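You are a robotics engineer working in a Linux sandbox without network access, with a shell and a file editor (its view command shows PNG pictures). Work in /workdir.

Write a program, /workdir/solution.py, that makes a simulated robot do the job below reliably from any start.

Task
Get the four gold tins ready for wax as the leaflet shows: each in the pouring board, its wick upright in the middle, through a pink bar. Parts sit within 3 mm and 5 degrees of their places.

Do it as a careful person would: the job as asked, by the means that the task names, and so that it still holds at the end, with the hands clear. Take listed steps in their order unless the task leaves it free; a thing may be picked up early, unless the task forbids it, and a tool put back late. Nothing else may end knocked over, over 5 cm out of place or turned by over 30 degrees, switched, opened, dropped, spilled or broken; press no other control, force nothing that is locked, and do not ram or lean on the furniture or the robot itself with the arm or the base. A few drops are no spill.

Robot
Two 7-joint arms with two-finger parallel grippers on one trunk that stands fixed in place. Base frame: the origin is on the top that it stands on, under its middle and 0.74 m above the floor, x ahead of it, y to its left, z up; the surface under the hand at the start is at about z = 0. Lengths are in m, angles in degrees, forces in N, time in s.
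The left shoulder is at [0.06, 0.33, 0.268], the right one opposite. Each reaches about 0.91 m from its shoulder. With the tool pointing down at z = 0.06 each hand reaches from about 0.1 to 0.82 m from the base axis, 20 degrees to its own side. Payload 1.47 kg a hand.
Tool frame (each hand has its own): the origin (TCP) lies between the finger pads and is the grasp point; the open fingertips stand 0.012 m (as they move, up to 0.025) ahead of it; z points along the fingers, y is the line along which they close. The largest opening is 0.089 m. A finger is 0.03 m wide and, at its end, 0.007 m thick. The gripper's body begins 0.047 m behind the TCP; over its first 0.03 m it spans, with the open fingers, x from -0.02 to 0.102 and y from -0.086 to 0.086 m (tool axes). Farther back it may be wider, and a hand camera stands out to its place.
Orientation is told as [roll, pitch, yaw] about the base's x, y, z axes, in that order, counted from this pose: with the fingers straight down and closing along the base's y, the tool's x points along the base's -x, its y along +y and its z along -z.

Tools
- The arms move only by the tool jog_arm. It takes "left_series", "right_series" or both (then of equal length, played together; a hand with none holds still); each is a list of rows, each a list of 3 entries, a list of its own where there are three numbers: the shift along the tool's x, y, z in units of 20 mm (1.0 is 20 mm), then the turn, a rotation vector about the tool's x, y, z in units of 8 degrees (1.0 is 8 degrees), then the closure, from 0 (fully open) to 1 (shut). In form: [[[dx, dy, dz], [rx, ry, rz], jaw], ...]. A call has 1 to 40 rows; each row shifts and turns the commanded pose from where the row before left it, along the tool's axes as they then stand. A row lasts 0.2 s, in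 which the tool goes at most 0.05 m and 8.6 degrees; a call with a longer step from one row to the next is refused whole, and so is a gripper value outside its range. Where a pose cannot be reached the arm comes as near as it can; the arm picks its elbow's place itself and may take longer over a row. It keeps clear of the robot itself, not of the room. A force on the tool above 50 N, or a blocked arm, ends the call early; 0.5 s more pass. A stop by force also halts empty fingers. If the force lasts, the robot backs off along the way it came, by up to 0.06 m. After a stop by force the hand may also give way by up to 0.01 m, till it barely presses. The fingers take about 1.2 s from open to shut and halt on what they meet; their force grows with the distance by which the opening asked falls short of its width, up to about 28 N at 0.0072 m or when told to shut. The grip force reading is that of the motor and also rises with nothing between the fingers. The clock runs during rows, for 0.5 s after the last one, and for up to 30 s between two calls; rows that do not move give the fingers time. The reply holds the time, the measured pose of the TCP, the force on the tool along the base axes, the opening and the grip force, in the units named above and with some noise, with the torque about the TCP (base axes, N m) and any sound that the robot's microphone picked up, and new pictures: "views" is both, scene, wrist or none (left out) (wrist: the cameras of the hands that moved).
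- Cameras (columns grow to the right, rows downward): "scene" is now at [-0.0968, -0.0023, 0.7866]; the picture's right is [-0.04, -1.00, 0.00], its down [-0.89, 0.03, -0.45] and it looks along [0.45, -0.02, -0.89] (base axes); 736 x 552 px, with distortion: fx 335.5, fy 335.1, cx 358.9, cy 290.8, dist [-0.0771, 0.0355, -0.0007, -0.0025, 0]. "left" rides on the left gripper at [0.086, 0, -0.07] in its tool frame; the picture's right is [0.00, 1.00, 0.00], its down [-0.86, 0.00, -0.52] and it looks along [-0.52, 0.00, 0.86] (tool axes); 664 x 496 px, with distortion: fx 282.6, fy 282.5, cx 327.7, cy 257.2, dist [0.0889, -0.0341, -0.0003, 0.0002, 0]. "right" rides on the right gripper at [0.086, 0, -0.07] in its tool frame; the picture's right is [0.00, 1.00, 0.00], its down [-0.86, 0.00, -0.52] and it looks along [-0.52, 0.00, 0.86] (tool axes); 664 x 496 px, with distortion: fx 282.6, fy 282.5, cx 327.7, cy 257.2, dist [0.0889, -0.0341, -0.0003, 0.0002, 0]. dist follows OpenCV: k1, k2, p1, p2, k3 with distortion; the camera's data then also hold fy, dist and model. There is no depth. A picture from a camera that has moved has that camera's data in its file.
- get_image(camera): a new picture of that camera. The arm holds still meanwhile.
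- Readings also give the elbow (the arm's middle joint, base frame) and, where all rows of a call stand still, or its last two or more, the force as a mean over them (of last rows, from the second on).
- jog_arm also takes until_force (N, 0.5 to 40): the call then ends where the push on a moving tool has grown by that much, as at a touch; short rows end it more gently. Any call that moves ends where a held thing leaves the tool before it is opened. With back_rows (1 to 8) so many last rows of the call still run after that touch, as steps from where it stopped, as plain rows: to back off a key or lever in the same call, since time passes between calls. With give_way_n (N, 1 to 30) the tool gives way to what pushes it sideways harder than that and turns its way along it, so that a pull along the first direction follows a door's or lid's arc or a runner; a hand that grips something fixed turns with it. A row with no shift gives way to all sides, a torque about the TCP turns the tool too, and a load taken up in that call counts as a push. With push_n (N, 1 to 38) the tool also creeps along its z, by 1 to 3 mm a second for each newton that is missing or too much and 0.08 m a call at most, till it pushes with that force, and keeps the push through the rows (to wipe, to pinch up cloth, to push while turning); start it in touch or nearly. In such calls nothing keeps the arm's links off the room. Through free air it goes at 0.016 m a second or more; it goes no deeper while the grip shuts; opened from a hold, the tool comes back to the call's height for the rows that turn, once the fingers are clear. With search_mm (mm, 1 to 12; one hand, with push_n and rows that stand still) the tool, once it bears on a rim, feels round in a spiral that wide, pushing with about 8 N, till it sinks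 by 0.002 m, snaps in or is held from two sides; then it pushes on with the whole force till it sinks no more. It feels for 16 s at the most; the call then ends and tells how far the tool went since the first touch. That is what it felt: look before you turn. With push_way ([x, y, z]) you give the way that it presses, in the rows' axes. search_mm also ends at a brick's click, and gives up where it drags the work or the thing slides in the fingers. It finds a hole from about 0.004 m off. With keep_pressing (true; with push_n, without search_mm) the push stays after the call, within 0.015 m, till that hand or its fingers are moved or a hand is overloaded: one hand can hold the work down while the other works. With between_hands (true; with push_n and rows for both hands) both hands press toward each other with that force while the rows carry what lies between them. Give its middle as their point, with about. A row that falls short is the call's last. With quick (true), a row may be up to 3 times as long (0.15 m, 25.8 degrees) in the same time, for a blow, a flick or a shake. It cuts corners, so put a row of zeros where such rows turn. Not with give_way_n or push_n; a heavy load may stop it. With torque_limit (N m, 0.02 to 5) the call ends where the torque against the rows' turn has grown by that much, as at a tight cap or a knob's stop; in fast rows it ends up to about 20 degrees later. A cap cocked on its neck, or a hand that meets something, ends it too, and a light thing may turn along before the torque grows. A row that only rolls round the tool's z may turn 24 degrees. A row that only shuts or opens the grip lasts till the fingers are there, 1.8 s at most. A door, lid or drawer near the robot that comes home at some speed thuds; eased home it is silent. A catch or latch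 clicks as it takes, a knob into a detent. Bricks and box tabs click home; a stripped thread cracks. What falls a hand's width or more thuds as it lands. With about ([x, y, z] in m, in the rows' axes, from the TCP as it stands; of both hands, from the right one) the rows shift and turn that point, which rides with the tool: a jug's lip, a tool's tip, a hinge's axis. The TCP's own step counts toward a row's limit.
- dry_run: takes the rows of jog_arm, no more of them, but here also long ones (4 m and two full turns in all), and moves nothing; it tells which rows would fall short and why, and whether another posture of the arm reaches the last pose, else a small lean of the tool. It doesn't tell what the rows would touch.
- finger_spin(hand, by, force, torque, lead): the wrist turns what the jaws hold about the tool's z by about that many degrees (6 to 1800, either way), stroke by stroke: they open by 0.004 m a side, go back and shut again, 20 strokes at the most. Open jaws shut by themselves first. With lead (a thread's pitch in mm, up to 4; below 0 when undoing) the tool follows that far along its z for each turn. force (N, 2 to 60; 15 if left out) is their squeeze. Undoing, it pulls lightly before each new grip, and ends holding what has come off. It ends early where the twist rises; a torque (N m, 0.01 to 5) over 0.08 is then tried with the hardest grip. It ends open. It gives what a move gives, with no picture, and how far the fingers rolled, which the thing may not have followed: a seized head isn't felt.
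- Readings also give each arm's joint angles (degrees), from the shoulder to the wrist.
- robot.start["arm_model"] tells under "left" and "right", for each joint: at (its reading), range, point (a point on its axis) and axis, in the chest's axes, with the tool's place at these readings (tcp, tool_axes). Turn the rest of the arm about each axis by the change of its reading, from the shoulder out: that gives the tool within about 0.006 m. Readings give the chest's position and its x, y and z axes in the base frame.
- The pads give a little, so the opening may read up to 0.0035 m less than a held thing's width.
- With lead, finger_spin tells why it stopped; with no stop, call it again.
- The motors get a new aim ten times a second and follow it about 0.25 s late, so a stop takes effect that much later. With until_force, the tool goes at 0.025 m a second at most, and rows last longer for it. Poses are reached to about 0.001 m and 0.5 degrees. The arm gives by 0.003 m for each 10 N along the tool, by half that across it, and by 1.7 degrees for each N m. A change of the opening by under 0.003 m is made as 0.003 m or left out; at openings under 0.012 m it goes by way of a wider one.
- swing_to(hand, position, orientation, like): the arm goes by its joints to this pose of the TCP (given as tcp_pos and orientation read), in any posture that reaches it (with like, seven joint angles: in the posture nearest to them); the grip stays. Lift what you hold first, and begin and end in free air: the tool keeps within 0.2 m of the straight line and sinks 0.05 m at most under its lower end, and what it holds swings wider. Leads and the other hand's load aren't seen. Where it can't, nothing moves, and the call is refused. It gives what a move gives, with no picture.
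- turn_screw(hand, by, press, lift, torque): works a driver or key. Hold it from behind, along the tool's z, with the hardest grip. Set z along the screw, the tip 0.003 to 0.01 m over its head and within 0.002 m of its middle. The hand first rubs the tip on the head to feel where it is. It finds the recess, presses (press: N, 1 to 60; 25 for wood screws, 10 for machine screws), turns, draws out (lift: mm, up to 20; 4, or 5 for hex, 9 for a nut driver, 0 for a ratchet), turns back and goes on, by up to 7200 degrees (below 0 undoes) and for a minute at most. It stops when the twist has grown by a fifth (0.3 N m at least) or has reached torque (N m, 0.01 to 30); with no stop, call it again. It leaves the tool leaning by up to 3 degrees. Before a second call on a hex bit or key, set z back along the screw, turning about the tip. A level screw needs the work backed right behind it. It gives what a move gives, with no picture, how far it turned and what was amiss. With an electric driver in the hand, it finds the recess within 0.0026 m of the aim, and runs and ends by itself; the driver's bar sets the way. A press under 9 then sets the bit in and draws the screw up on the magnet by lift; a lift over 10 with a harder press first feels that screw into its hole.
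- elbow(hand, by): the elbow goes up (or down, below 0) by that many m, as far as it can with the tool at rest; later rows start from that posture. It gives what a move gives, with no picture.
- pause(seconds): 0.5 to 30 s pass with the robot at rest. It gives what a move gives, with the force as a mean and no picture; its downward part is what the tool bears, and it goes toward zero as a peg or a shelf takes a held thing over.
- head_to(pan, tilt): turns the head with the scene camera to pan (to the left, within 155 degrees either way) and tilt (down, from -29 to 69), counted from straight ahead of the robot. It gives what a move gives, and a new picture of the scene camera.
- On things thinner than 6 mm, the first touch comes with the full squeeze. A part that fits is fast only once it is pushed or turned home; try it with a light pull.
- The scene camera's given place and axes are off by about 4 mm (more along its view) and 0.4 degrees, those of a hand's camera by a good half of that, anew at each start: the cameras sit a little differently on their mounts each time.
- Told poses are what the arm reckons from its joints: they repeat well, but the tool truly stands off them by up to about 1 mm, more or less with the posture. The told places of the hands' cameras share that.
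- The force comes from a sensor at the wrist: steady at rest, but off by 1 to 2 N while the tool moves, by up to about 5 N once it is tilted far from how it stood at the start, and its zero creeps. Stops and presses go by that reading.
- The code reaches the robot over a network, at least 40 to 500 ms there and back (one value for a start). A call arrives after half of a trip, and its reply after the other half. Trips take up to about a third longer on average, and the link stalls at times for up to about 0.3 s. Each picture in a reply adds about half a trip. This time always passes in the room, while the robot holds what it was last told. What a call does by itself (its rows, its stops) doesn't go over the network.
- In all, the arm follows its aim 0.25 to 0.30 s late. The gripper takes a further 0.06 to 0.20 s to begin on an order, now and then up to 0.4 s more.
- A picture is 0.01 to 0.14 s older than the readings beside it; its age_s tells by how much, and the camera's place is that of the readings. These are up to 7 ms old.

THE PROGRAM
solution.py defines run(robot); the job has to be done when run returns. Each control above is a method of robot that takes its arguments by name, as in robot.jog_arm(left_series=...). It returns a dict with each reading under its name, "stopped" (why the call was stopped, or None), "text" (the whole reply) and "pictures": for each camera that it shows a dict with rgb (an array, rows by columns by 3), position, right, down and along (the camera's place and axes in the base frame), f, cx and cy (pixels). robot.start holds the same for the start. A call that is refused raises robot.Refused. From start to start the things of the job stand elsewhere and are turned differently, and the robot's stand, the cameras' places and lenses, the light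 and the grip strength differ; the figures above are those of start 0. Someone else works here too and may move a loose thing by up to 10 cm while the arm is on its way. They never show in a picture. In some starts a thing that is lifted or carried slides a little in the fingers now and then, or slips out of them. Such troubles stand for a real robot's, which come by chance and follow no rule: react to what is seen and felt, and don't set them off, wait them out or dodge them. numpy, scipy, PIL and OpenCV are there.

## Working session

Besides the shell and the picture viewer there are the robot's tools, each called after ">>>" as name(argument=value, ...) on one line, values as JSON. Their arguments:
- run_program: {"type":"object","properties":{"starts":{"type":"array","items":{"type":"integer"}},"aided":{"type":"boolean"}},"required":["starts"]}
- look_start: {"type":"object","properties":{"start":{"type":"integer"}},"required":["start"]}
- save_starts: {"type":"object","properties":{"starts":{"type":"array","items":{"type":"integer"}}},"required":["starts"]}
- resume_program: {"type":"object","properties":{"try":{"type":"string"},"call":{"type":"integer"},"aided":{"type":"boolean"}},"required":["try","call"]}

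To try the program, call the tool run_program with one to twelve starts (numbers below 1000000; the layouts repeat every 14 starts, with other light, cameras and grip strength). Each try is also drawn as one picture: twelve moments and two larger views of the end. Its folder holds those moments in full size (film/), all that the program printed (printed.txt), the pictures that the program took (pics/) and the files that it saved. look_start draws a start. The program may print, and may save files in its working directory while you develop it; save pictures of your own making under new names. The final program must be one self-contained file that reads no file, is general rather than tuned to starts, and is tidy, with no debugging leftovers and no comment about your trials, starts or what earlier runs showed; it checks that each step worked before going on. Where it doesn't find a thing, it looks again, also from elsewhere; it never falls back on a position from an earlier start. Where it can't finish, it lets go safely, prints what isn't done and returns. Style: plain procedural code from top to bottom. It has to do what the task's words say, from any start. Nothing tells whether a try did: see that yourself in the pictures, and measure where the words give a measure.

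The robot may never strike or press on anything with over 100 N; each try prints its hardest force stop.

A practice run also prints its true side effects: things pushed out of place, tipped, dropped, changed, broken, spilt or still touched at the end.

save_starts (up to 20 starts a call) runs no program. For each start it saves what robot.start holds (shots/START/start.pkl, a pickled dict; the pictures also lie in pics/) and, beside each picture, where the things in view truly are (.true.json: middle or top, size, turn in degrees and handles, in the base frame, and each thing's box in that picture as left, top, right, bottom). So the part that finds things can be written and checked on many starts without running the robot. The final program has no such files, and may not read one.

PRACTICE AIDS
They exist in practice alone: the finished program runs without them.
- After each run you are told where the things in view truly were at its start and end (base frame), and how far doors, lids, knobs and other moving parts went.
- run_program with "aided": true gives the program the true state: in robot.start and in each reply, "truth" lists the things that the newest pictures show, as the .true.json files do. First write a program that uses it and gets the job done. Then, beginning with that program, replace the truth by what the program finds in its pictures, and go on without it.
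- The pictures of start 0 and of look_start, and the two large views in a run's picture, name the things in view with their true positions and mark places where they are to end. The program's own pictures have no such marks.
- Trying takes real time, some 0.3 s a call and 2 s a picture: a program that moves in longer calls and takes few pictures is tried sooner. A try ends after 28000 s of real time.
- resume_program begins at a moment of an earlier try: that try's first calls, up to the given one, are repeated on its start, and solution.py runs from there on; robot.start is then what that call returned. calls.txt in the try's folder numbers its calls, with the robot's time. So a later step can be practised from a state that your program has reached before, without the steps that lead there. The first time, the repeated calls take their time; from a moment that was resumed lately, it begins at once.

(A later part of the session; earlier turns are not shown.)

```bash
cd /workdir && ls && ls dev runs && cat dev/p1_motion.py
```

```text
dev
pics
runs
shots
solution.py
start0
dev:
base.py
cam.py
e1.py
e2.py
e3.py
p1_motion.py
p3_plan.py
sheet.py

runs:
002_start12
003_start0
004_start0
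005_start0
006_start1
006_start10
006_start11
006_start12
006_start13
006_start2
006_start7
006_start8
import cv2
import numpy as np
from scipy.spatial.transform import Rotation

# ---------------------------------------------------------------- poses

UP = np.array([0.0, 0.0, 1.0])
DOWN = np.diag([-1.0, 1.0, -1.0])


def frame(position=(0, 0, 0), axes=None):
    pose = np.eye(4)
    pose[:3, 3] = position
    if axes is not None:
        pose[:3, :3] = axes
    return pose


def turn(vector):
    """The rotation matrix of a rotation vector in radians."""
    return cv2.Rodrigues(np.asarray(vector, float))[0]


def turn_of(axes):
    return Rotation.from_matrix(axes).as_rotvec()


def spin(degrees):
    return turn(UP * np.radians(degrees))


def place(pose, points):
    return np.asarray(points, float) @ pose[:3, :3].T + pose[:3, 3]


def shifted(pose, shift):
    return frame(pose[:3, 3] + shift, pose[:3, :3])


def unit(vectors):
    return vectors / np.maximum(np.linalg.norm(vectors, axis=-1, keepdims=True), 1e-12)


def lean_to(axis):
    """The shortest rotation vector that takes the vertical to this axis."""
    side = np.array([-axis[1], axis[0], 0.0])
    size = np.linalg.norm(side)
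    return np.arctan2(size, axis[2]) * (side / size if size > 1e-9 else np.array([1.0, 0.0, 0.0]))


def tilt_of(axis):
    return np.degrees(np.arccos(np.clip(axis[2], -1, 1)))


def heading(vector):
    return np.degrees(np.arctan2(vector[1], vector[0]))


def wrapped(angle, period=360.0):
    return (angle + period / 2) % period - period / 2


def distance(a, b):
    return float(np.linalg.norm(a[:3, 3] - b[:3, 3]))


def ring(radius, z, count):
    angle = np.arange(count) * 2 * np.pi / count
    return np.c_[radius * np.cos(angle), radius * np.sin(angle), np.full(count, z)]


def lattice(xs, ys, zs):
    return np.stack(np.meshgrid(xs, ys, zs, indexing="ij"), -1).reshape(-1, 3)


# ---------------------------------------------------------------- the arms

HANDS = ("left", "right")
SHOULDER = {"left": np.array([0.06, 0.33, 0.268]), "right": np.array([0.06, -0.33, 0.268])}
OPEN = 0.0888
FLANGE = 0.247
WRIST_OFFSET = 0.076
TRAVEL_Z = 0.19

state = {}


def tool_at(x, y, z, yaw, lean=(0, 0, 0)):
    return frame((x, y, z), turn(lean) @ spin(yaw) @ DOWN)


def measured(hand):
    reply = state["reply"]
    axes = Rotation.from_euler("xyz", reply[hand + "_orientation"], degrees=True).as_matrix()
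    return frame(reply[hand + "_tcp_pos"], axes @ DOWN)


def opening(hand):
    return state["reply"][hand + "_gripper_width"]


def tool_angles(hand, pose):
    """The tool's lean, the arm's bearing, and the tool's twist (0 to 360) counted from that bearing."""
    lean = lean_to(-pose[:3, 2])
    yaw = heading(-turn(-lean) @ pose[:3, 0])
    bearing = heading(pose[:3, 3] - FLANGE * pose[:3, 2] - SHOULDER[hand])
    return lean, bearing, (yaw - bearing) % 360


def wrist_reach(hand, pose):
    """How far the wrist joint is from the shoulder."""
    along = pose[:3, 2]
    out = pose[:3, 3] - FLANGE * along - SHOULDER[hand]
    return np.hypot(out @ along, np.linalg.norm(np.cross(out, along)) - WRIST_OFFSET)


def route(hand, start, goal):
    """Poses along a straight line, turning the way that the last joint allows."""
    lean0, bearing0, twist0 = tool_angles(hand, start)
    lean1, bearing1, twist1 = tool_angles(hand, goal)
    yaw0, yaw1 = bearing0 + twist0, bearing1 + twist1
    angle = abs(yaw1 - yaw0) + np.degrees(np.linalg.norm(lean1 - lean0))
    count = int(max(1, np.ceil(distance(start, goal) / 0.035), np.ceil(angle / 8.0)))
    poses = []
    for s in np.arange(1, count + 1) / count:
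        position = start[:3, 3] + s * (goal[:3, 3] - start[:3, 3])
        poses.append(tool_at(*position, yaw0 + s * (yaw1 - yaw0), lean0 + s * (lean1 - lean0)))
    return poses


def line(start, goal, step=0.03):
    """Poses along a straight line with the shortest turn."""
    rotation = turn_of(goal[:3, :3] @ start[:3, :3].T)
    count = int(max(1, np.ceil(distance(start, goal) / step), np.ceil(np.degrees(np.linalg.norm(rotation)) / 8.0)))
    return [frame(start[:3, 3] + s * (goal[:3, 3] - start[:3, 3]), turn(s * rotation) @ start[:3, :3])
            for s in np.arange(1, count + 1) / count]


def rows_for(hand, poses):
    rows, before = [], state["aim"][hand]
    for pose in poses:
        step = np.linalg.inv(before) @ pose
        rows.append([(step[:3, 3] / 0.02).tolist(), (np.degrees(turn_of(step[:3, :3])) / 8).tolist(), state["jaw"][hand]])
        before = pose
    return rows


def follow(hand, poses, **options):
    """Run the tool through these poses. Returns why it stopped short, or None."""
    for first in range(0, len(poses), 40):
        part = poses[first:first + 40]
        state["reply"] = state["robot"].jog_arm(**{hand + "_series": rows_for(hand, part)}, **options)
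        now, stopped = measured(hand), state["reply"]["stopped"]
        miss = np.degrees(np.linalg.norm(turn_of(now[:3, :3].T @ part[-1][:3, :3])))
        if stopped or distance(now, part[-1]) > 0.004 or miss > 2:
            state["aim"][hand] = now
            return stopped or "fell short"
        state["aim"][hand] = shifted(part[-1], 0.25 * (now[:3, 3] - part[-1][:3, 3]))
    return None


def slide(hand, goal, step=0.03, **options):
    return follow(hand, line(state["aim"][hand], goal, step), **options)


def set_jaw(hand, width):
    state["jaw"][hand] = float(np.clip(1 - width / OPEN, 0, 1))
    follow(hand, [state["aim"][hand]])


def reachable(hand, poses):
    """Whether the arm can run through these poses from where it is."""
    kept = poses[::-1][::int(np.ceil(len(poses) / 40))][::-1]
    try:
        reply = state["robot"].dry_run(**{hand + "_series": rows_for(hand, kept)})
    except state["robot"].Refused:
        return False
    return "fall short" not in reply["text"]
```

```bash
cd /workdir && cat dev/p3_plan.py && cat dev/e3.py
```

```text
# ---------------------------------------------------------------- the parts, each in its own frame (origin under its middle)

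TIN_RADIUS, TIN_HEIGHT = 0.028, 0.042
WICK_HEIGHT, TAB_RADIUS, STEM_RADIUS = 0.073, 0.010, 0.0015
BAR_HALF, BAR_SIDE, BOSS_RADIUS, BAR_HEIGHT, FOOT_HEIGHT = 0.036, 0.007, 0.0085, 0.016, 0.006
BOARD_HALF, BOARD_TOP, POCKET_RADIUS, POCKET_FLOOR = 0.095, 0.022, 0.029, 0.012
POCKETS = np.array([[0.048, 0.048], [0.048, -0.048], [-0.048, 0.048], [-0.048, -0.048]])
MAT_TOP = 0.006
SEATED_Z = {"tin": POCKET_FLOOR, "wick": POCKET_FLOOR + 0.004, "bar": POCKET_FLOOR + TIN_HEIGHT - FOOT_HEIGHT}

CLOUD = {
    "tin": np.vstack([ring(TIN_RADIUS, z, 24) for z in (0.002, 0.015, 0.029, TIN_HEIGHT)]),
    "wick": np.vstack([ring(TAB_RADIUS, 0.0005, 8), lattice([0], [0], np.linspace(0.005, WICK_HEIGHT, 14))]),
    "bar": lattice(np.linspace(-BAR_HALF, BAR_HALF, 11), [-BAR_SIDE, BAR_SIDE], [0, BAR_HEIGHT]),
    "board": lattice(np.linspace(-BOARD_HALF, BOARD_HALF, 20), np.linspace(-BOARD_HALF, BOARD_HALF, 20), [BOARD_TOP]),
}


def fingertip(width):
    """How far the fingertips stand ahead of the TCP at this opening."""
    return 0.012 + np.sqrt(0.055 ** 2 - (0.0355 - (OPEN - width) / 2) ** 2) - 0.042


def hand_boxes(narrow, wide):
    """Boxes (tool frame, one side of y) round the hand as it opens from narrow to wide."""
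    tip = fingertip(narrow)
    return np.array([
        [[-0.015, narrow / 2, tip - 0.050], [0.015, wide / 2 + 0.009, tip]],
        [[-0.020, narrow / 2, -0.080], [0.020, wide / 2 + 0.028, tip - 0.042]],
        [[-0.020, narrow / 2, -0.090], [0.020, 0.060 + 0.3 * wide, tip - 0.056]],
        [[-0.022, 0.0, -0.090], [0.022, 0.052, -0.047]],
        [[-0.040, 0.0, -0.160], [0.040, 0.052, -0.085]],
        [[-0.048, 0.0, -0.300], [0.048, 0.048, -0.160]],
        [[0.069, 0.0, -0.090], [0.103, 0.014, -0.052]],
        [[0.030, 0.0, -0.140], [0.090, 0.006, -0.075]]])


def box_corners(boxes):
    corners = np.vstack([lattice(box[:, 0], [-box[1, 1], box[1, 1]], box[:, 2]) for box in boxes])
    return corners


def cloud_gap(pose, boxes, cloud):
    """The least distance between the hand at this pose and a cloud of points."""
    local = (cloud - pose[:3, 3]) @ pose[:3, :3]
    local = local[np.abs(local[:, 1]) < 0.11]
    if not len(local):
        return 0.05
    local[:, 1] = np.abs(local[:, 1])
    outside = np.maximum(np.maximum(boxes[:, None, 0] - local, local - boxes[:, None, 1]), 0)
    return min(0.05, float(np.sqrt((outside ** 2).sum(-1).min())))


def room_gap(points):
    """The least distance of these points in front of the leaflet and the shelves beside it."""
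    local = place(np.linalg.inv(state["leaflet"]), points)
    sheet = (0.51 * local[:, 2] - local[:, 0]) * 0.89
    sheet = np.maximum(sheet, np.maximum(np.abs(local[:, 1]) - 0.215, local[:, 2] - 0.27))
    back = state["leaflet"][0, 3]
    shelves = np.maximum(back + 0.055 - points[:, 0], points[:, 2] - 0.12)
    return float(min(sheet.min(), shelves.min(), (back + 0.17 - points[:, 0]).min()))


def body_gap(points):
    """About how far these points are from the arms' bases and the head's post."""
    gaps = [np.hypot(points[:, 0] - 0.03, points[:, 1]).min() - 0.06]
    for shoulder in SHOULDER.values():
        radius = np.interp(points[:, 2], [0.12, 0.22], [0.065, 0.105])
        gaps.append((np.hypot(*(points[:, :2] - shoulder[:2]).T) - radius).min())
    return float(min(gaps))


def pose_cost(hand, pose, boxes, cloud, floor):
    """How awkward this tool pose is; infinite where the arm can't take it or the hand would touch something."""
    reach, twist = wrist_reach(hand, pose), tool_angles(hand, pose)[2]
    if not (0.145 < reach < 0.67 and 18 < twist < 342):
        return np.inf
    corners = place(pose, box_corners(boxes))
    room, body, low = room_gap(corners), body_gap(corners), corners[8:, 2].min() - floor
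    if room < 0.008 or body < 0 or low < 0.004 or corners[:8, 2].min() < floor + 0.0009:
        return np.inf
    gap = cloud_gap(pose, boxes, cloud)
    if gap < 0.001:
        return np.inf
    return ((tilt_of(-pose[:3, 2]) / 15) ** 2 + 4 * max(0, 1 - gap / 0.010) ** 2 * 3 + max(0, 1 - gap / 0.03)
            + 4 * max(0, 1 - room / 0.04) ** 2 + 8 * max(0, 1 - body / 0.04) ** 2 + 2 * max(0, 1 - low / 0.02)
            + (max(0, 0.185 - reach) / 0.018) ** 2 + (max(0, abs(twist - 180) - 125) / 25) ** 2)


def pinches(kind, pose):
    """Ways to pinch a part: closing axis, width, opening, aim point, reach past that point, and where the pads bear."""
    if kind == "bar":
        face = np.linspace(-BAR_SIDE, BAR_SIDE, 5), np.linspace(0.001, BAR_HEIGHT - 0.001, 5)
        middle = np.array([0, 0, BAR_HEIGHT / 2])
        ways = [(np.array([s, 0.0, 0.0]), 2 * BAR_HALF, OPEN, middle, 0.004, lattice([0], *face)) for s in (1, -1)]
        boss = lattice([0], [0], np.linspace(FOOT_HEIGHT, BAR_HEIGHT, 10))
        return ways + [(np.array([0.0, s, 0.0]), 2 * BOSS_RADIUS, 0.034, middle, 0.001, boss) for s in (1, -1)]
    standing = abs(pose[2, 2]) > 0.7
    axes = ring(1, 0, 24) if standing else unit(np.cross([[0, 0, 1], [0, 0, -1]], pose[2, :3]))
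    if kind == "tin":
        z = 0.021 if not standing else 0.033 if pose[2, 2] > 0 else 0.009
        bearing = lattice([0], [0], np.linspace(z - 0.009, z + 0.009, 10))
        return [(axis, 2 * TIN_RADIUS, 0.078, np.array([0, 0, z]), 0.014, bearing) for axis in axes]
    z = 0.062 if standing else 0.034
    bearing = lattice([0], [0], np.linspace(z - 0.011, z + 0.011, 10))
    return [(axis, 2 * STEM_RADIUS, 0.022, np.array([0, 0, z]), 0.011, bearing) for axis in axes]


def grips(kind, pose, floor, leans):
    """Tool poses round a part that lies at this pose, each with its width, opening and share of pad contact."""
    found = []
    for axis, width, wide, point, past, bearing in pinches(kind, pose):
        closing = pose[:3, :3] @ axis
        if abs(closing[2]) > 0.35:
            continue
        straight = unit(closing * closing[2] - UP)
        tip = fingertip(width)
        for lean in leans:
            along = turn(closing * np.radians(lean)) @ straight
            tool = frame(place(pose, point) + along * (past - tip), np.c_[np.cross(closing, along), closing, along])
            lowest = place(tool, lattice([-0.015, 0.015], [-wide / 2 - 0.007, wide / 2 + 0.007], [tip]))[:, 2].min()
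            tool[2, 3] += max(0, floor + 0.0015 - lowest)
            pads = place(np.linalg.inv(tool) @ pose, bearing)
            share = np.mean((np.abs(pads[:, 0]) < 0.015) & (pads[:, 2] < tip))
            if share >= 0.28:
                found.append({"tool": tool, "width": width, "wide": wide, "share": share})
    return found


def goals_like(kind, goal):
    """The poses that look the same as this goal."""
    return [goal @ frame(axes=spin(yaw)) for yaw in ((0, 180) if kind == "bar" else range(0, 360, 15))]


def release_opening(grip):
    return min(OPEN, grip["width"] + 0.012)


def best_release(hand, kind, grip, held, goals, cloud, floor):
    """The least awkward tool pose that brings the part, held like this, to one of the goals."""
    boxes = hand_boxes(grip["width"], release_opening(grip))
    tools = [goal @ np.linalg.inv(held) for goal in goals]
    costs = [pose_cost(hand, tool, boxes, cloud, floor) for tool in tools]
    best = int(np.argmin(costs))
    return costs[best], goals[best]


def way_to(hand, goal, start=None):
    """Poses from where the tool is to a goal in free air: up, across and down, keeping off the leaflet and the robot."""
    start = state["aim"][hand] if start is None else start
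    high = [shifted(pose, UP * max(0, TRAVEL_Z - pose[2, 3])) for pose in (start, goal)]
    corners = box_corners(hand_boxes(OPEN, OPEN))
    across = route(hand, *high)
    for pose in across[:-1]:
        for _ in range(40):
            points = place(pose, corners)
            if room_gap(points) < 0.02:
                pose[0, 3] -= 0.004
            elif wrist_reach(hand, pose) < 0.17 or body_gap(points) < 0.03:
                pose[:2, 3] += 0.004 * unit(pose[:2, 3] - SHOULDER[hand][:2])
            else:
                break
    poses = []
    for pose in [high[0]] + across + [goal]:
        before = poses[-1] if poses else start
        if not np.allclose(before, pose, atol=1e-4):
            poses += line(before, pose, 0.04)
    return poses


def travel(hand, goal):
    return follow(hand, way_to(hand, goal))

import pickle, time
NAMES={'gold tin':'tin','waxed wick':'wick','wick bar':'bar','pouring board':'board'}
def snap(cam,tag):
    r=state['robot'].get_image(camera=cam)
    state['n']=state.get('n',0)+1
    pickle.dump(dict(pic=r['pictures'][cam],cam=cam,truth=r.get('truth'),read={k:v for k,v in state['reply'].items() if k not in ('pictures','truth')}),open('%03d_%s_%s.pkl'%(state['n'],cam,tag),'wb'))
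    return r['truth']
def true_things(tr):
    out=[]
    for t in tr:
        if t['name'] in NAMES:
            k=NAMES[t['name']]
            R=spin(t['yaw'])
            if k=='bar' and t['tilt']>60: R=R@turn([np.radians(t['tilt']),0,0])
            out.append(dict(kind=k,pose=frame(np.array(t['centre'])-R@[0,0,t['size'][2]/2],R),tilt=t['tilt'],c=t['centre'],yaw=t['yaw']))
        if t['name']=='wick leaflet':
            state['leaflet']=frame([t['centre'][0]-0.0965,t['centre'][1],0],spin(t['yaw']+90))
    return out
def cloud_of(things,but=None):
    return np.vstack([place(t['pose'],CLOUD[t['kind']]) for t in things if t is not but])
def nearest(things,kind,pose):
    c=[t for t in things if t['kind']==kind]
    return min(c,key=lambda t:distance(t['pose'],pose)) if c else None
def rel(hand,t): 
    return np.round(place(np.linalg.inv(measured(hand)),t['c'])*1000).tolist(),t['tilt'],t['yaw']
def say(*a): print('%.0f'%state['reply']['clock'],*a)
def run(robot):
    state.update(robot=robot,reply=robot.start,jaw={h:0.0 for h in HANDS})
    state['aim']={h:measured(h) for h in HANDS}
    things=true_things(robot.start['truth'])
    board=nearest(things,'board',np.eye(4)); bx,by=board['pose'][:2,3]
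    PARK={'left':tool_at(0.25,0.70,0.30,150),'right':tool_at(0.25,-0.70,0.30,60)}
    say(travel('right',PARK['right']))
    for h in HANDS:
        for yaw,z,lean in ((90,0.15,0),(150,0.14,20),(270,0.18,0)):
            if h=='right' and yaw==30: yaw=330
            g=tool_at(bx,by,z,yaw,spin(yaw)@[0,np.radians(lean),0])
            g=shifted(g,spin(yaw)@[0.02,0,0])
            say(h,'cal',yaw,travel(h,g),state['reply'][h+'_joint angles']); snap(h,'cal')
        travel(h,PARK[h]); snap(h,'park')
    snap('scene','all')
    for kind,hand in (('tin','left'),('wick','right'),('bar','right')):
        todo=list(POCKETS[[1,0,3,2]]); tries=0
        while todo and tries<7:
            pk=todo[0]; tries+=1
            view=tool_at(0.30,0.22,0.27,80) if kind=='tin' else tool_at(0.32,-0.45,0.27,90)
            say('survey',travel(hand,view)); seen=true_things(snap(hand,'survey'))
            for t in seen:
                o=nearest(things,t['kind'],t['pose'])
                if o is None or distance(o['pose'],t['pose'])>0.003:
                    if t['kind']!='board' and sum(x['kind']==t['kind'] for x in things)<4: things.append(t)
                    else:
                        un=[x for x in things if x['kind']==t['kind'] and distance(nearest(seen,x['kind'],x['pose'])['pose'],x['pose'])>0.003]
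                        o=nearest([x for x in un if not x.get('done')] or un,t['kind'],t['pose'])
                        say('   CHANGED',t['kind'],o['c'],t['c'],t['tilt']); o.update(t)
            bp=board['pose']@frame(axes=spin(-90*round(board['yaw']/90)))
            goal=bp@frame([pk[0],pk[1],SEATED_Z[kind]],spin(90))
            free=[t for t in things if t['kind']==kind and not t.get('done') and t['tilt']<30]
            if not free: break
            t=min(free,key=lambda t:t['pose'][0,3])
            cloud=cloud_of(things,t); t0=time.time()
            near=cloud[np.hypot(*(cloud[:,:2]-t['pose'][:2,3]).T)<0.16]; near2=cloud[np.hypot(*(cloud[:,:2]-goal[:2,3]).T)<0.16]
            opts=[]
            for g in grips(kind,t['pose'],0.006,range(-60,61,10)):
                g['cost']=pose_cost(hand,g['tool'],hand_boxes(g['width'],g['wide']),near,0.006)+3*(1-g['share'])
                if np.isfinite(g['cost']): opts.append(g)
            opts.sort(key=lambda g:g['cost']); opts=opts[:20]
            for g in opts:
                c,g['goal']=best_release(hand,kind,g,np.linalg.inv(g['tool'])@t['pose'],goals_like(kind,goal),near2,BOARD_TOP); g['cost']+=c
            opts=sorted([g for g in opts if np.isfinite(g['cost'])],key=lambda g:g['cost'])
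            say(kind,t['c'],t['tilt'],'options',len(opts),round(time.time()-t0,1))
            for g in opts:
                hover=shifted(g['tool'],UP*0.06)
                ok=reachable(hand,way_to(hand,hover)+line(hover,g['tool']))
                le,be,tw=tool_angles(hand,g['tool'])
                say('  try',ok,'cost %.1f w %.3f lean %.0f twist %.0f reach %.3f body %.3f'%(g['cost'],g['width'],tilt_of(-g['tool'][:3,2]),tw,wrist_reach(hand,g['tool']),body_gap(place(g['tool'],box_corners(hand_boxes(g['width'],g['wide']))))))
                if ok: break
            else:
                say('  NO WAY'); t['done']=True; continue
            state['jaw'][hand]=1-g['wide']/OPEN
            say('  hover',travel(hand,hover),state['reply'][hand+'_joint angles'])
            n=nearest(true_things(snap(hand,'hover_'+kind)),kind,t['pose'])
            if n is None or distance(n['pose'],t['pose'])>0.003: say('  MOVED',n and n['c']); continue
            say('  down',slide(hand,g['tool']),state['reply'][hand+'_joint angles'])
            set_jaw(hand,0 if kind=='wick' else g['width']-0.008)
            n=nearest(true_things(snap(hand,'grip_'+kind)),kind,t['pose']); say('  grip',opening(hand),state['reply'][hand+'_grip_force'],n and rel(hand,n))
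            held=np.linalg.inv(g['tool'])@t['pose']
            put=g['goal']@np.linalg.inv(held); over=shifted(put,UP*(0.06 if kind!='bar' else 0.06))
            s=travel(hand,over)
            seen=true_things(snap(hand,'over_'+kind)); n=nearest(seen,kind,measured(hand)@held); say('  over',s,opening(hand),n and rel(hand,n),state['reply'][hand+'_joint angles'])
            if s:
                say('  LOST',state['reply']['text'].split('\n')[:3],[l for l in state['reply']['text'].split('\n') if 'sound' in l or 'hear' in l])
                set_jaw(hand,OPEN); snap(hand,'lost'); travel(hand,PARK[hand]); say([(x['kind'],x['c'],x['tilt']) for x in true_things(snap('scene','lost')) if x['kind']==kind]); continue
            nb=nearest(seen,'board',np.eye(4))
            if nb and distance(nb['pose'],board['pose'])>0.002: say('  BOARD MOVED',nb['c'],nb['yaw'])
            s=slide(hand,shifted(put,UP*0.02))
            s=slide(hand,shifted(put,-UP*(0.004 if kind!='wick' else 0.003)),0.005,until_force=3)
            n=None; say('  put',s and s[:60],np.round((measured(hand)-put)[:3,3]*1000,1),state['reply'][hand+'_wrist_force'],n and rel(hand,n))
            set_jaw(hand,release_opening(g))
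            slide(hand,over); state['jaw'][hand]=0.0
            n=nearest(true_things(snap(hand,'done_'+kind)),kind,g['goal']); say('  done',n and (n['c'],n['tilt'],n['yaw']),np.round(goal[:3,3],4))
            t.update(n or {}); t['done']=True; todo.pop(0)
        say(travel(hand,tool_at(bx+0.0,by+(-0.02 if hand=='right' else 0.02),0.22,100 if hand=='right' else 20))); snap(hand,'check_'+kind)
        if kind!='wick': travel(hand,PARK[hand])
    snap('scene','end')
```

```bash
cd /workdir && for d in runs/005* runs/006*; do echo == $d; grep -n -i -E "MOVED|CHANGED|LOST|slid|NO OPT|no option" $d/printed.txt | cut -c1-200; done; cat dev/cam.py
```

```text
== runs/005_start0
21:89   put stopped in row 5 (left hand): the force on the tool changed by as much as was asked; the commanded pose now lies on the row's line, as far along as the tool got [-0.4  0.3  0.3] [-0.2, 0.5
27:101   MOVED [0.255, 0.252, 0.027]
29:106    CHANGED tin [0.261, 0.231, 0.027] 0
36:123   put stopped in row 5 (left hand): the force on the tool changed by as much as was asked; the commanded pose now lies on the row's line, as far along as the tool got [-0.  -0.1  0.6] [-0.2, -0
45:152   put stopped in row 5 (left hand): the force on the tool changed by as much as was asked; the commanded pose now lies on the row's line, as far along as the tool got [-0.3  0.   0. ] [0.1, -0.
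55:183   put stopped in row 5 (right hand): the force on the tool changed by as much as was asked; the commanded pose now lies on the row's line, as far along as the tool got [ 0.7 -0.1  1.5] [-0.1, -
64:206   put stopped in row 5 (right hand): the force on the tool changed by as much as was asked; the commanded pose now lies on the row's line, as far along as the tool got [ 1.   0.4 -1.1] [0.0, -0
73:233   put stopped in row 5 (right hand): the force on the tool changed by as much as was asked; the commanded pose now lies on the row's line, as far along as the tool got [0.8 0.1 2.3] [0.0, -0.2,
82:260   put stopped in row 5 (right hand): the force on the tool changed by as much as was asked; the commanded pose now lies on the row's line, as far along as the tool got [-0.3  0.1  2.6] [0.0, -0
92:288   put stopped in row 5 (right hand): the force on the tool changed by as much as was asked; the commanded pose now lies on the row's line, as far along as the tool got [-0.1 -0.7  1.7] [0.2, -0
110:342   put stopped in row 5 (right hand): the force on the tool changed by as much as was asked; the commanded pose now lies on the row's line, as far along as the tool got [0.3 0.2 0.4] [0.3, -0.1
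119:368   put stopped in row 5 (right hand): the force on the tool changed by as much as was asked; the commanded pose now lies on the row's line, as far along as the tool got [ 0.4  0.8 -0.5] [0.0, -
== runs/006_start1
15:64   put stopped in row 5 (left hand): the force on the tool changed  [-0.1 -0.3  4.2] [-0.5, 0.0, -0.5] None
24:84   put stopped in row 5 (left hand): the force on the tool changed  [-0.2 -0.5  1.5] [-0.1, 1.1, 0.5] None
33:113   put stopped in row 5 (left hand): the force on the tool changed  [ 0.4 -0.  -0.1] [0.2, 0.1, 0.2] None
42:133   put stopped in row 5 (left hand): the force on the tool changed  [-0.3  0.2  7.6] [0.2, 0.2, -0.2] None
52:158   put stopped in row 5 (right hand): the force on the tool changed [-0.9  0.5  1.8] [-0.5, -0.3, 0.7] None
61:177   put stopped in row 5 (right hand): the force on the tool changed [0.5 0.1 0. ] [-0.3, -0.4, 0.9] None
70:198   put stopped in row 5 (right hand): the force on the tool changed [-0.3 -0.3  0.9] [-0.6, -0.1, 1.2] None
79:212   LOST ['clock: 212.3', 'left_tcp_pos: [0.2492, 0.6995, 0.302]', 'left_orientation: [-0.2, 0.0, 150.0]'] []
82:222    CHANGED wick [0.371, -0.262, 0.043] [0.368, -0.263, 0.043] 0
89:234   put stopped in row 5 (right hand): the force on the tool changed [-0.4 -0.4  0.5] [-0.3, 0.0, 0.9] None
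99:258   put stopped in row 5 (right hand): the force on the tool changed [1.  0.3 0.3] [-0.3, -0.1, 0.8] None
108:279   put stopped in row 5 (right hand): the force on the tool changed [ 0.3  0.6 -0.2] [-0.3, -0.1, 0.8] None
117:300   put stopped in row 5 (right hand): the force on the tool changed [0.5 0.1 1.2] [-0.1, -0.2, 1.4] None
126:323   put stopped in row 5 (right hand): the force on the tool changed [1.6 1.  1.6] [-0.1, 0.0, 0.2] None
== runs/006_start10
15:70   put stopped in row 5 (left hand): the force on the tool changed  [ 0.1 -1.1 -0.8] [-0.1, 0.8, 0.8] None
24:95   put stopped in row 4 (left hand): the force on the tool changed  [-0.3 -1.1  8. ] [0.2, -0.6, -0.4] None
33:125   put stopped in row 5 (left hand): the force on the tool changed  [ 0.8 -0.3  0.6] [-0.1, -0.3, 0.5] None
42:143   LOST ['clock: 143.3', 'left_tcp_pos: [0.3294, -0.0557, 0.1902]', 'left_orientation: [0.3, -0.2, 50.0]'] ['heard: thud']
45:156    CHANGED tin [0.432, 0.168, 0.026] [0.347, 0.021, 0.021] 0
52:172   put stopped in row 5 (left hand): the force on the tool changed  [0.4 0.  0.7] [-0.1, -0.2, 0.5] None
62:202   put stopped in row 5 (right hand): the force on the tool changed [ 0.5 -0.2  0.5] [-0.4, 0.4, 1.4] None
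71:226   put stopped in row 5 (right hand): the force on the tool changed [ 0.6 -0.3  0.4] [0.2, 0.4, 1.1] None
80:247   put stopped in row 5 (right hand): the force on the tool changed [ 0.5 -0.2  0.1] [0.3, 0.1, 1.5] None
89:271   put stopped in row 5 (right hand): the force on the tool changed [-0.2 -0.3  1.3] [-0.1, 0.1, 0.5] None
99:290   LOST ['clock: 290.1', 'left_tcp_pos: [0.2479, 0.6986, 0.3013]', 'left_orientation: [-0.1, 0.0, 149.9]'] []
102:298    CHANGED bar [0.212, -0.417, 0.011] [0.157, -0.416, 0.008] 180
109:315   put stopped in row 5 (right hand): the force on the tool changed [ 0.6  0.3 -0.6] [-0.5, -0.1, 1.4] None
118:339   put stopped in row 5 (right hand): the force on the tool changed [-0.1 -0.   0.4] [0.0, 0.2, 1.5] None
127:362   put stopped in row 5 (right hand): the force on the tool changed [1.3 0.9 1.1] [-0.3, 0.2, 1.0] None
== runs/006_start11
15:64   put stopped in row 5 (left hand): the force on the tool changed  [0.3 0.1 1.6] [0.0, 0.1, 0.2] None
24:85   put stopped in row 5 (left hand): the force on the tool changed  [-0.6 -0.1  0.8] [-0.3, -0.2, 0.9] None
33:112   put stopped in row 5 (left hand): the force on the tool changed  [0.5 0.9 0.3] [-0.3, 0.2, 0.7] None
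42:131   put stopped in row 5 (left hand): the force on the tool changed  [-0.7  0.2  5.5] [0.0, 0.2, 0.2] None
52:152   LOST ['clock: 152.3', 'left_tcp_pos: [0.2523, 0.6995, 0.3022]', 'left_orientation: [-0.1, -0.5, 149.7]'] []
61:178   put stopped in row 5 (right hand): the force on the tool changed [ 0.2 -0.  -0.1] [-0.4, 0.0, 1.3] None
70:202   put stopped in row 5 (right hand): the force on the tool changed [-0.3  0.4  0.4] [0.3, -0.7, 0.6] None
79:227   put stopped in row 5 (right hand): the force on the tool changed [ 0.1 -0.4  1.4] [0.3, -0.3, 0.8] None
88:251   put stopped in row 5 (right hand): the force on the tool changed [0.4 0.4 0.2] [0.3, -0.2, 0.8] None
98:277   put stopped in row 5 (right hand): the force on the tool changed [ 0.3 -0.7  2.5] [0.5, -0.3, -0.3] None
107:301   put stopped in row 5 (right hand): the force on the tool changed [ 0.6 -0.4  0.9] [0.4, -0.1, 0.5] None
116:329   put stopped in row 5 (right hand): the force on the tool changed [-0.6 -0.5  0.8] [0.1, -0.3, 0.6] None
125:360   put stopped in row 5 (right hand): the force on the tool changed [-0.1 -0.4  1.6] [0.3, -0.4, 0.7] None
== runs/006_start12
15:58   LOST ['clock: 57.9', 'left_tcp_pos: [0.3647, -0.011, 0.1903]', 'left_orientation: [-0.1, -9.4, -167.0]'] ['heard: thud']
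18:68    CHANGED tin [0.282, 0.396, 0.027] [0.341, 0.062, 0.021] 0
25:82   put stopped in row 5 (left hand): the force on the tool changed  [0.5 0.3 0.4] [-0.2, 0.5, 0.5] None
34:100   put stopped in row 5 (left hand): the force on the tool changed  [ 0.6 -0.3  0.5] [-0.6, 0.5, 0.4] None
43:123   put stopped in row 5 (left hand): the force on the tool changed  [-0.6 -0.4 -0.5] [-0.1, 0.3, -0.1] None
52:139   LOST ['clock: 139.4', 'left_tcp_pos: [0.3611, 0.1509, 0.1898]', 'left_orientation: [-0.4, -0.3, 123.2]'] ['heard: thud']
55:150    CHANGED tin [0.402, 0.263, 0.026] [0.375, 0.15, 0.021] 0
62:162   put stopped in row 5 (left hand): the force on the tool changed  [ 0.2 -0.7  0. ] [-0.1, 0.1, 0.2] None
72:188   put stopped in row 5 (right hand): the force on the tool changed [-0.9  0.2  0.3] [-0.5, 0.5, 0.8] None
81:204   put stopped in row 5 (right hand): the force on the tool changed [0.8 0.2 0.4] [-0.1, 0.3, 1.0] None
90:226   put stopped in row 5 (right hand): the force on the tool changed [0.4 0.1 0.5] [-0.2, 0.5, 0.3] None
99:246   put stopped in row 5 (right hand): the force on the tool changed [ 0.1 -0.2  0. ] [0.1, 0.7, 0.6] None
112:273   put stopped in row 5 (right hand): the force on the tool changed [-0.2 -0.1  1.6] [-0.2, 0.7, 1.1] None
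121:293   put stopped in row 5 (right hand): the force on the tool changed [1.2 0.2 0.7] [-0.1, 0.5, 1.1] None
== runs/006_start13
15:66   put stopped in row 5 (left hand): the force on the tool changed  [ 1.1  0.2 -0.2] [0.1, 0.4, 0.9] None
24:91   put stopped in row 5 (left hand): the force on the tool changed  [-0.5 -0.5  5.7] [0.3, 0.1, -0.3] None
33:114   put stopped in row 5 (left hand): the force on the tool changed  [ 0.2 -0.5 -0.1] [0.6, 0.4, 0.3] None
42:135   put stopped in row 5 (left hand): the force on the tool changed  [0.8 0.8 4.1] [-0.1, 0.4, 0.5] None
52:167   put stopped in row 5 (right hand): the force on the tool changed [0.9 0.3 0.7] [0.1, -0.7, 1.4] None
61:194   put stopped in row 5 (right hand): the force on the tool changed [0.1 0.5 0.2] [0.0, -0.5, 0.9] None
70:220   put stopped in row 5 (right hand): the force on the tool changed [-0.   0.2  0.3] [0.0, -0.6, 0.8] None
79:245   put stopped in row 5 (right hand): the force on the tool changed [0.7 0.3 0.3] [-0.1, -0.9, 1.0] None
89:271   put stopped in row 5 (right hand): the force on the tool changed [-0.1 -0.2  0.5] [0.3, -0.6, -0.4] None
98:296   put stopped in row 5 (right hand): the force on the tool changed [ 0.6  0.4 -0.2] [-0.1, -0.5, 0.8] None
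107:324   put stopped in row 5 (right hand): the force on the tool changed [0.3 0.4 1.1] [0.1, -0.6, 0.6] None
116:357   put stopped in row 5 (right hand): the force on the tool changed [0.4 0.7 0.5] [0.3, -0.6, 0.8] None
== runs/006_start2
15:66   put stopped in row 5 (left hand): the force on the tool changed  [ 1.1  0.6 -0.7] [0.4, -0.2, 0.7] None
24:90   put stopped in row 5 (left hand): the force on the tool changed  [-0.2 -0.7 -0.5] [-0.2, 0.4, 0.9] None
33:114   put stopped in row 5 (left hand): the force on the tool changed  [-1.7  0.3  4.4] [-1.0, 1.0, -0.6] None
42:142   put stopped in row 5 (left hand): the force on the tool changed  [-1.5  0.2  5.7] [-0.3, -0.6, 0.4] None
52:165   LOST ['clock: 165.1', 'left_tcp_pos: [0.2531, 0.6994, 0.3012]', 'left_orientation: [-0.3, -0.2, 149.8]'] []
61:190   put stopped in row 5 (right hand): the force on the tool changed [ 0.2 -0.   0.5] [0.1, 0.2, 1.1] None
70:212   put stopped in row 5 (right hand): the force on the tool changed [0.8 0.1 0.2] [0.5, -0.1, 1.0] None
79:232   put stopped in row 5 (right hand): the force on the tool changed [0.3 0.1 0.2] [0.5, -0.2, 1.0] None
88:252   put stopped in row 5 (right hand): the force on the tool changed [-0.2  0.1  0.4] [0.5, 0.0, 0.7] None
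98:277   put stopped in row 5 (right hand): the force on the tool changed [-0.5  0.2  0.2] [0.7, -0.2, 0.5] None
107:301   put stopped in row 5 (right hand): the force on the tool changed [-0.5  0.3  1.3] [0.5, -0.2, 0.6] None
116:323   put stopped in row 5 (right hand): the force on the tool changed [0.1 0.1 0.7] [0.1, -0.3, 0.9] None
125:347   put stopped in row 5 (right hand): the force on the tool changed [-0.1  0.2  1.3] [0.6, -0.3, 0.3] None
== runs/006_start7
12:48   MOVED [0.208, 0.434, 0.021]
14:53    CHANGED tin [0.181, 0.37, 0.026] [0.209, 0.435, 0.021] 0
21:70   put stopped in row 5 (left hand): the force on the tool changed  [ 0.3  0.  -0.4] [0.1, -0.4, 0.5] None
30:91   put stopped in row 5 (left hand): the force on the tool changed  [ 0.1 -0.6  0.6] [0.1, 1.0, 0.0] None
39:111   put stopped in row 5 (left hand): the force on the tool changed  [-0.5 -0.2 -0.6] [0.1, 0.3, 0.2] None
48:132   LOST ['clock: 131.7', 'left_tcp_pos: [0.2975, 0.1619, 0.1907]', 'left_orientation: [-0.1, 0.0, 156.0]'] ['heard: thud']
51:141    CHANGED tin [0.364, 0.369, 0.027] [0.317, 0.133, 0.021] 0
58:156   put stopped in row 5 (left hand): the force on the tool changed  [ 0.4 -0.1  0.2] [-0.3, 0.3, 0.6] None
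68:182   put stopped in row 5 (right hand): the force on the tool changed [0.8 0.4 0.1] [0.2, 0.0, 0.6] None
77:203   put stopped in row 5 (right hand): the force on the tool changed [-1.  -0.6  0. ] [0.1, -0.1, 1.2] None
86:226   put stopped in row 5 (right hand): the force on the tool changed [0.5 0.2 1.9] [0.1, 0.0, 1.0] None
95:252   put stopped in row 5 (right hand): the force on the tool changed [-0.7 -0.1 -1. ] [-0.1, -0.2, 0.9] None
108:277   put stopped in row 5 (right hand): the force on the tool changed [ 1.5 -0.   0.4] [-0.1, -0.2, 0.5] None
117:298   put stopped in row 5 (right hand): the force on the tool changed [0.1 0.8 1.2] [-0.1, -0.2, 1.0] None
126:317   put stopped in row 5 (right hand): the force on the tool changed [0.7 0.1 1.4] [-0.4, 0.2, 1.0] None
== runs/006_start8
15:60   put stopped in row 5 (left hand): the force on the tool changed  [0.7 0.2 7.7] [-0.2, 0.0, -0.1] None
24:81   put stopped in row 5 (left hand): the force on the tool changed  [-0.7  0.3  0.9] [0.2, -0.1, 0.6] None
33:107   put stopped in row 5 (left hand): the force on the tool changed  [ 1.  -0.2  6.8] [-0.1, 0.2, -0.1] None
42:128   put stopped in row 5 (left hand): the force on the tool changed  [-0.  -0.4 -0.1] [0.3, 0.4, 0.2] None
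52:153   put stopped in row 5 (right hand): the force on the tool changed [-0.   0.1  0.2] [0.2, 0.3, 0.6] None
61:172   put stopped in row 5 (right hand): the force on the tool changed [-0.1 -0.1  0.5] [0.1, 0.1, 0.6] None
70:191   put stopped in row 5 (right hand): the force on the tool changed [-0.1  0.1  0.7] [0.0, 0.0, 1.0] None
79:213   put stopped in row 5 (right hand): the force on the tool changed [0.9 0.3 0.7] [0.1, -0.2, 1.0] None
92:236   put stopped in row 5 (right hand): the force on the tool changed [-0.1 -0.3 -0.4] [0.4, -0.4, 0.7] None
101:256   put stopped in row 5 (right hand): the force on the tool changed [ 0.6 -0.1  0.4] [0.1, -0.1, 1.1] None
110:278   put stopped in row 5 (right hand): the force on the tool changed [-0.4 -0.2  3.5] [0.0, 0.4, 1.2] None
import numpy as np, cv2, pickle
def cam_of(pic):
    R=np.array([pic['right'],pic['down'],pic['along']],float).T
    u,_,vt=np.linalg.svd(R); R=u@vt
    return dict(p=np.array(pic['position'],float),R=R,fx=pic['f'],fy=pic['fy'],cx=pic['cx'],cy=pic['cy'],d=np.array(pic['dist'],float),rgb=pic['rgb'])
def project(c,P):
    q=(np.asarray(P,float)-c['p'])@c['R']
    x=q[...,0]/q[...,2]; y=q[...,1]/q[...,2]
    k1,k2,p1,p2,k3=c['d']; r2=x*x+y*y; g=1+r2*(k1+r2*(k2+r2*k3))
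    xd=x*g+2*p1*x*y+p2*(r2+2*x*x); yd=y*g+p1*(r2+2*y*y)+2*p2*x*y
    return np.stack([c['fx']*xd+c['cx'],c['fy']*yd+c['cy']],-1)
def rays(c,uv):
    uv=np.asarray(uv,float)
    K=np.array([[c['fx'],0,c['cx']],[0,c['fy'],c['cy']],[0,0,1]])
    n=cv2.undistortPointsIter(uv.reshape(-1,1,2),K,c['d'],None,None,(3,50,1e-10)).reshape(-1,2)
    d=np.c_[n,np.ones(len(n))]@c['R'].T
    return (d/np.linalg.norm(d,axis=1)[:,None]).reshape(uv.shape[:-1]+(3,))
def onz(c,uv,z):
    d=rays(c,uv); t=(z-c['p'][2])/d[...,2]
    return c['p']+d*t[...,None]
def rect(c,cen,z,half,res,img=None):
    n=int(round(2*half/res))
    a=(np.arange(n)-(n-1)/2)*res
    X,Y=np.meshgrid(cen[0]-a,cen[1]-a,indexing='ij')
    uv=project(c,np.stack([X,Y,np.full_like(X,z)],-1)).astype(np.float32)
    return cv2.remap(c['rgb'] if img is None else img,uv[...,0],uv[...,1],cv2.INTER_CUBIC)
def load(f): return cam_of(pickle.load(open(f,'rb'))['pic'])
def grid(im,res,every=0.005):
    im=im.copy(); n=im.shape[0]; c=(n-1)/2
    for k in range(-40,41):
        x=int(round(c+k*every/res))
        if 0<=x<n:
            L=12 if k%2 else 22
            cv2.line(im,(x,0),(x,L),(0,255,255),1); cv2.line(im,(0,x),(L,x),(0,255,255),1)
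            cv2.line(im,(x,int(c)-3),(x,int(c)+3),(0,255,255),1); cv2.line(im,(int(c)-3,x),(int(c)+3,x),(0,255,255),1)
    return im
def save(f,im): cv2.imwrite(f,im[:,:,::-1])
```

```bash
cd /workdir && for d in runs/005* runs/006*; do echo == $d; grep -n -E -A3 "MOVED|LOST" $d/printed.txt | cut -c1-260 | grep -v "survey" ; done | sed -e "s/\['clock.*left_orientation[^]]*\]'\]//" | head -120
```

```text
== runs/005_start0
27:101   MOVED [0.255, 0.252, 0.027]
29-106    CHANGED tin [0.261, 0.231, 0.027] 0
30-106 tin [0.261, 0.231, 0.027] 0 options 20 0.3
== runs/006_start1
79:212   LOST  []
80-219 [('wick', [0.338, -0.135, 0.053], 0), ('wick', [0.34, -0.039, 0.053], 0), ('wick', [0.242, -0.133, 0.053], 0), ('wick', [0.368, -0.263, 0.043], 0)]
82-222    CHANGED wick [0.371, -0.262, 0.043] [0.368, -0.263, 0.043] 0
== runs/006_start10
42:143   LOST  ['heard: thud']
43-151 [('tin', [0.367, -0.217, 0.033], 0), ('tin', [0.277, -0.18, 0.033], 0), ('tin', [0.402, -0.127, 0.033], 0), ('tin', [0.347, 0.021, 0.021], 0)]
45-156    CHANGED tin [0.432, 0.168, 0.026] [0.347, 0.021, 0.021] 0
--
99:290   LOST  []
100-295 [('bar', [0.157, -0.416, 0.008], 180), ('bar', [0.301, -0.455, 0.014], 0), ('bar', [0.356, -0.46, 0.014], 0), ('bar', [0.428, -0.47, 0.011], 5)]
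102-298    CHANGED bar [0.212, -0.417, 0.011] [0.157, -0.416, 0.008] 180
== runs/006_start11
52:152   LOST  []
53-160 [('wick', [0.206, -0.301, 0.043], 0), ('wick', [0.26, -0.301, 0.043], 0), ('wick', [0.316, -0.3, 0.043], 0), ('wick', [0.372, -0.298, 0.043], 0)]
55-162 wick [0.204, -0.303, 0.043] 0 options 20 0.3
== runs/006_start12
15:58   LOST  ['heard: thud']
16-64 [('tin', [0.341, 0.062, 0.021], 0), ('tin', [0.374, 0.402, 0.027], 0), ('tin', [0.288, 0.308, 0.027], 0), ('tin', [0.402, 0.263, 0.026], 12)]
18-68    CHANGED tin [0.282, 0.396, 0.027] [0.341, 0.062, 0.021] 0
--
52:139   LOST  ['heard: thud']
53-145 [('tin', [0.385, -0.041, 0.033], 0), ('tin', [0.292, -0.14, 0.033], 0), ('tin', [0.389, -0.137, 0.033], 0), ('tin', [0.375, 0.15, 0.021], 0)]
55-150    CHANGED tin [0.402, 0.263, 0.026] [0.375, 0.15, 0.021] 0
== runs/006_start13
== runs/006_start2
52:165   LOST  []
53-173 [('wick', [0.247, -0.303, 0.043], 0), ('wick', [0.302, -0.303, 0.043], 0), ('wick', [0.358, -0.303, 0.043], 0), ('wick', [0.439, -0.312, 0.043], 0)]
55-175 wick [0.246, -0.303, 0.043] 0 options 20 0.4
== runs/006_start7
12:48   MOVED [0.208, 0.434, 0.021]
14-53    CHANGED tin [0.181, 0.37, 0.026] [0.209, 0.435, 0.021] 0
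15-53 tin [0.209, 0.435, 0.021] 0 options 20 0.3
--
48:132   LOST  ['heard: thud']
49-137 [('tin', [0.347, -0.13, 0.033], 0), ('tin', [0.317, 0.133, 0.021], 0), ('tin', [0.314, -0.04, 0.033], 0), ('tin', [0.254, -0.162, 0.033], 0)]
51-141    CHANGED tin [0.364, 0.369, 0.027] [0.317, 0.133, 0.021] 0
== runs/006_start8
```

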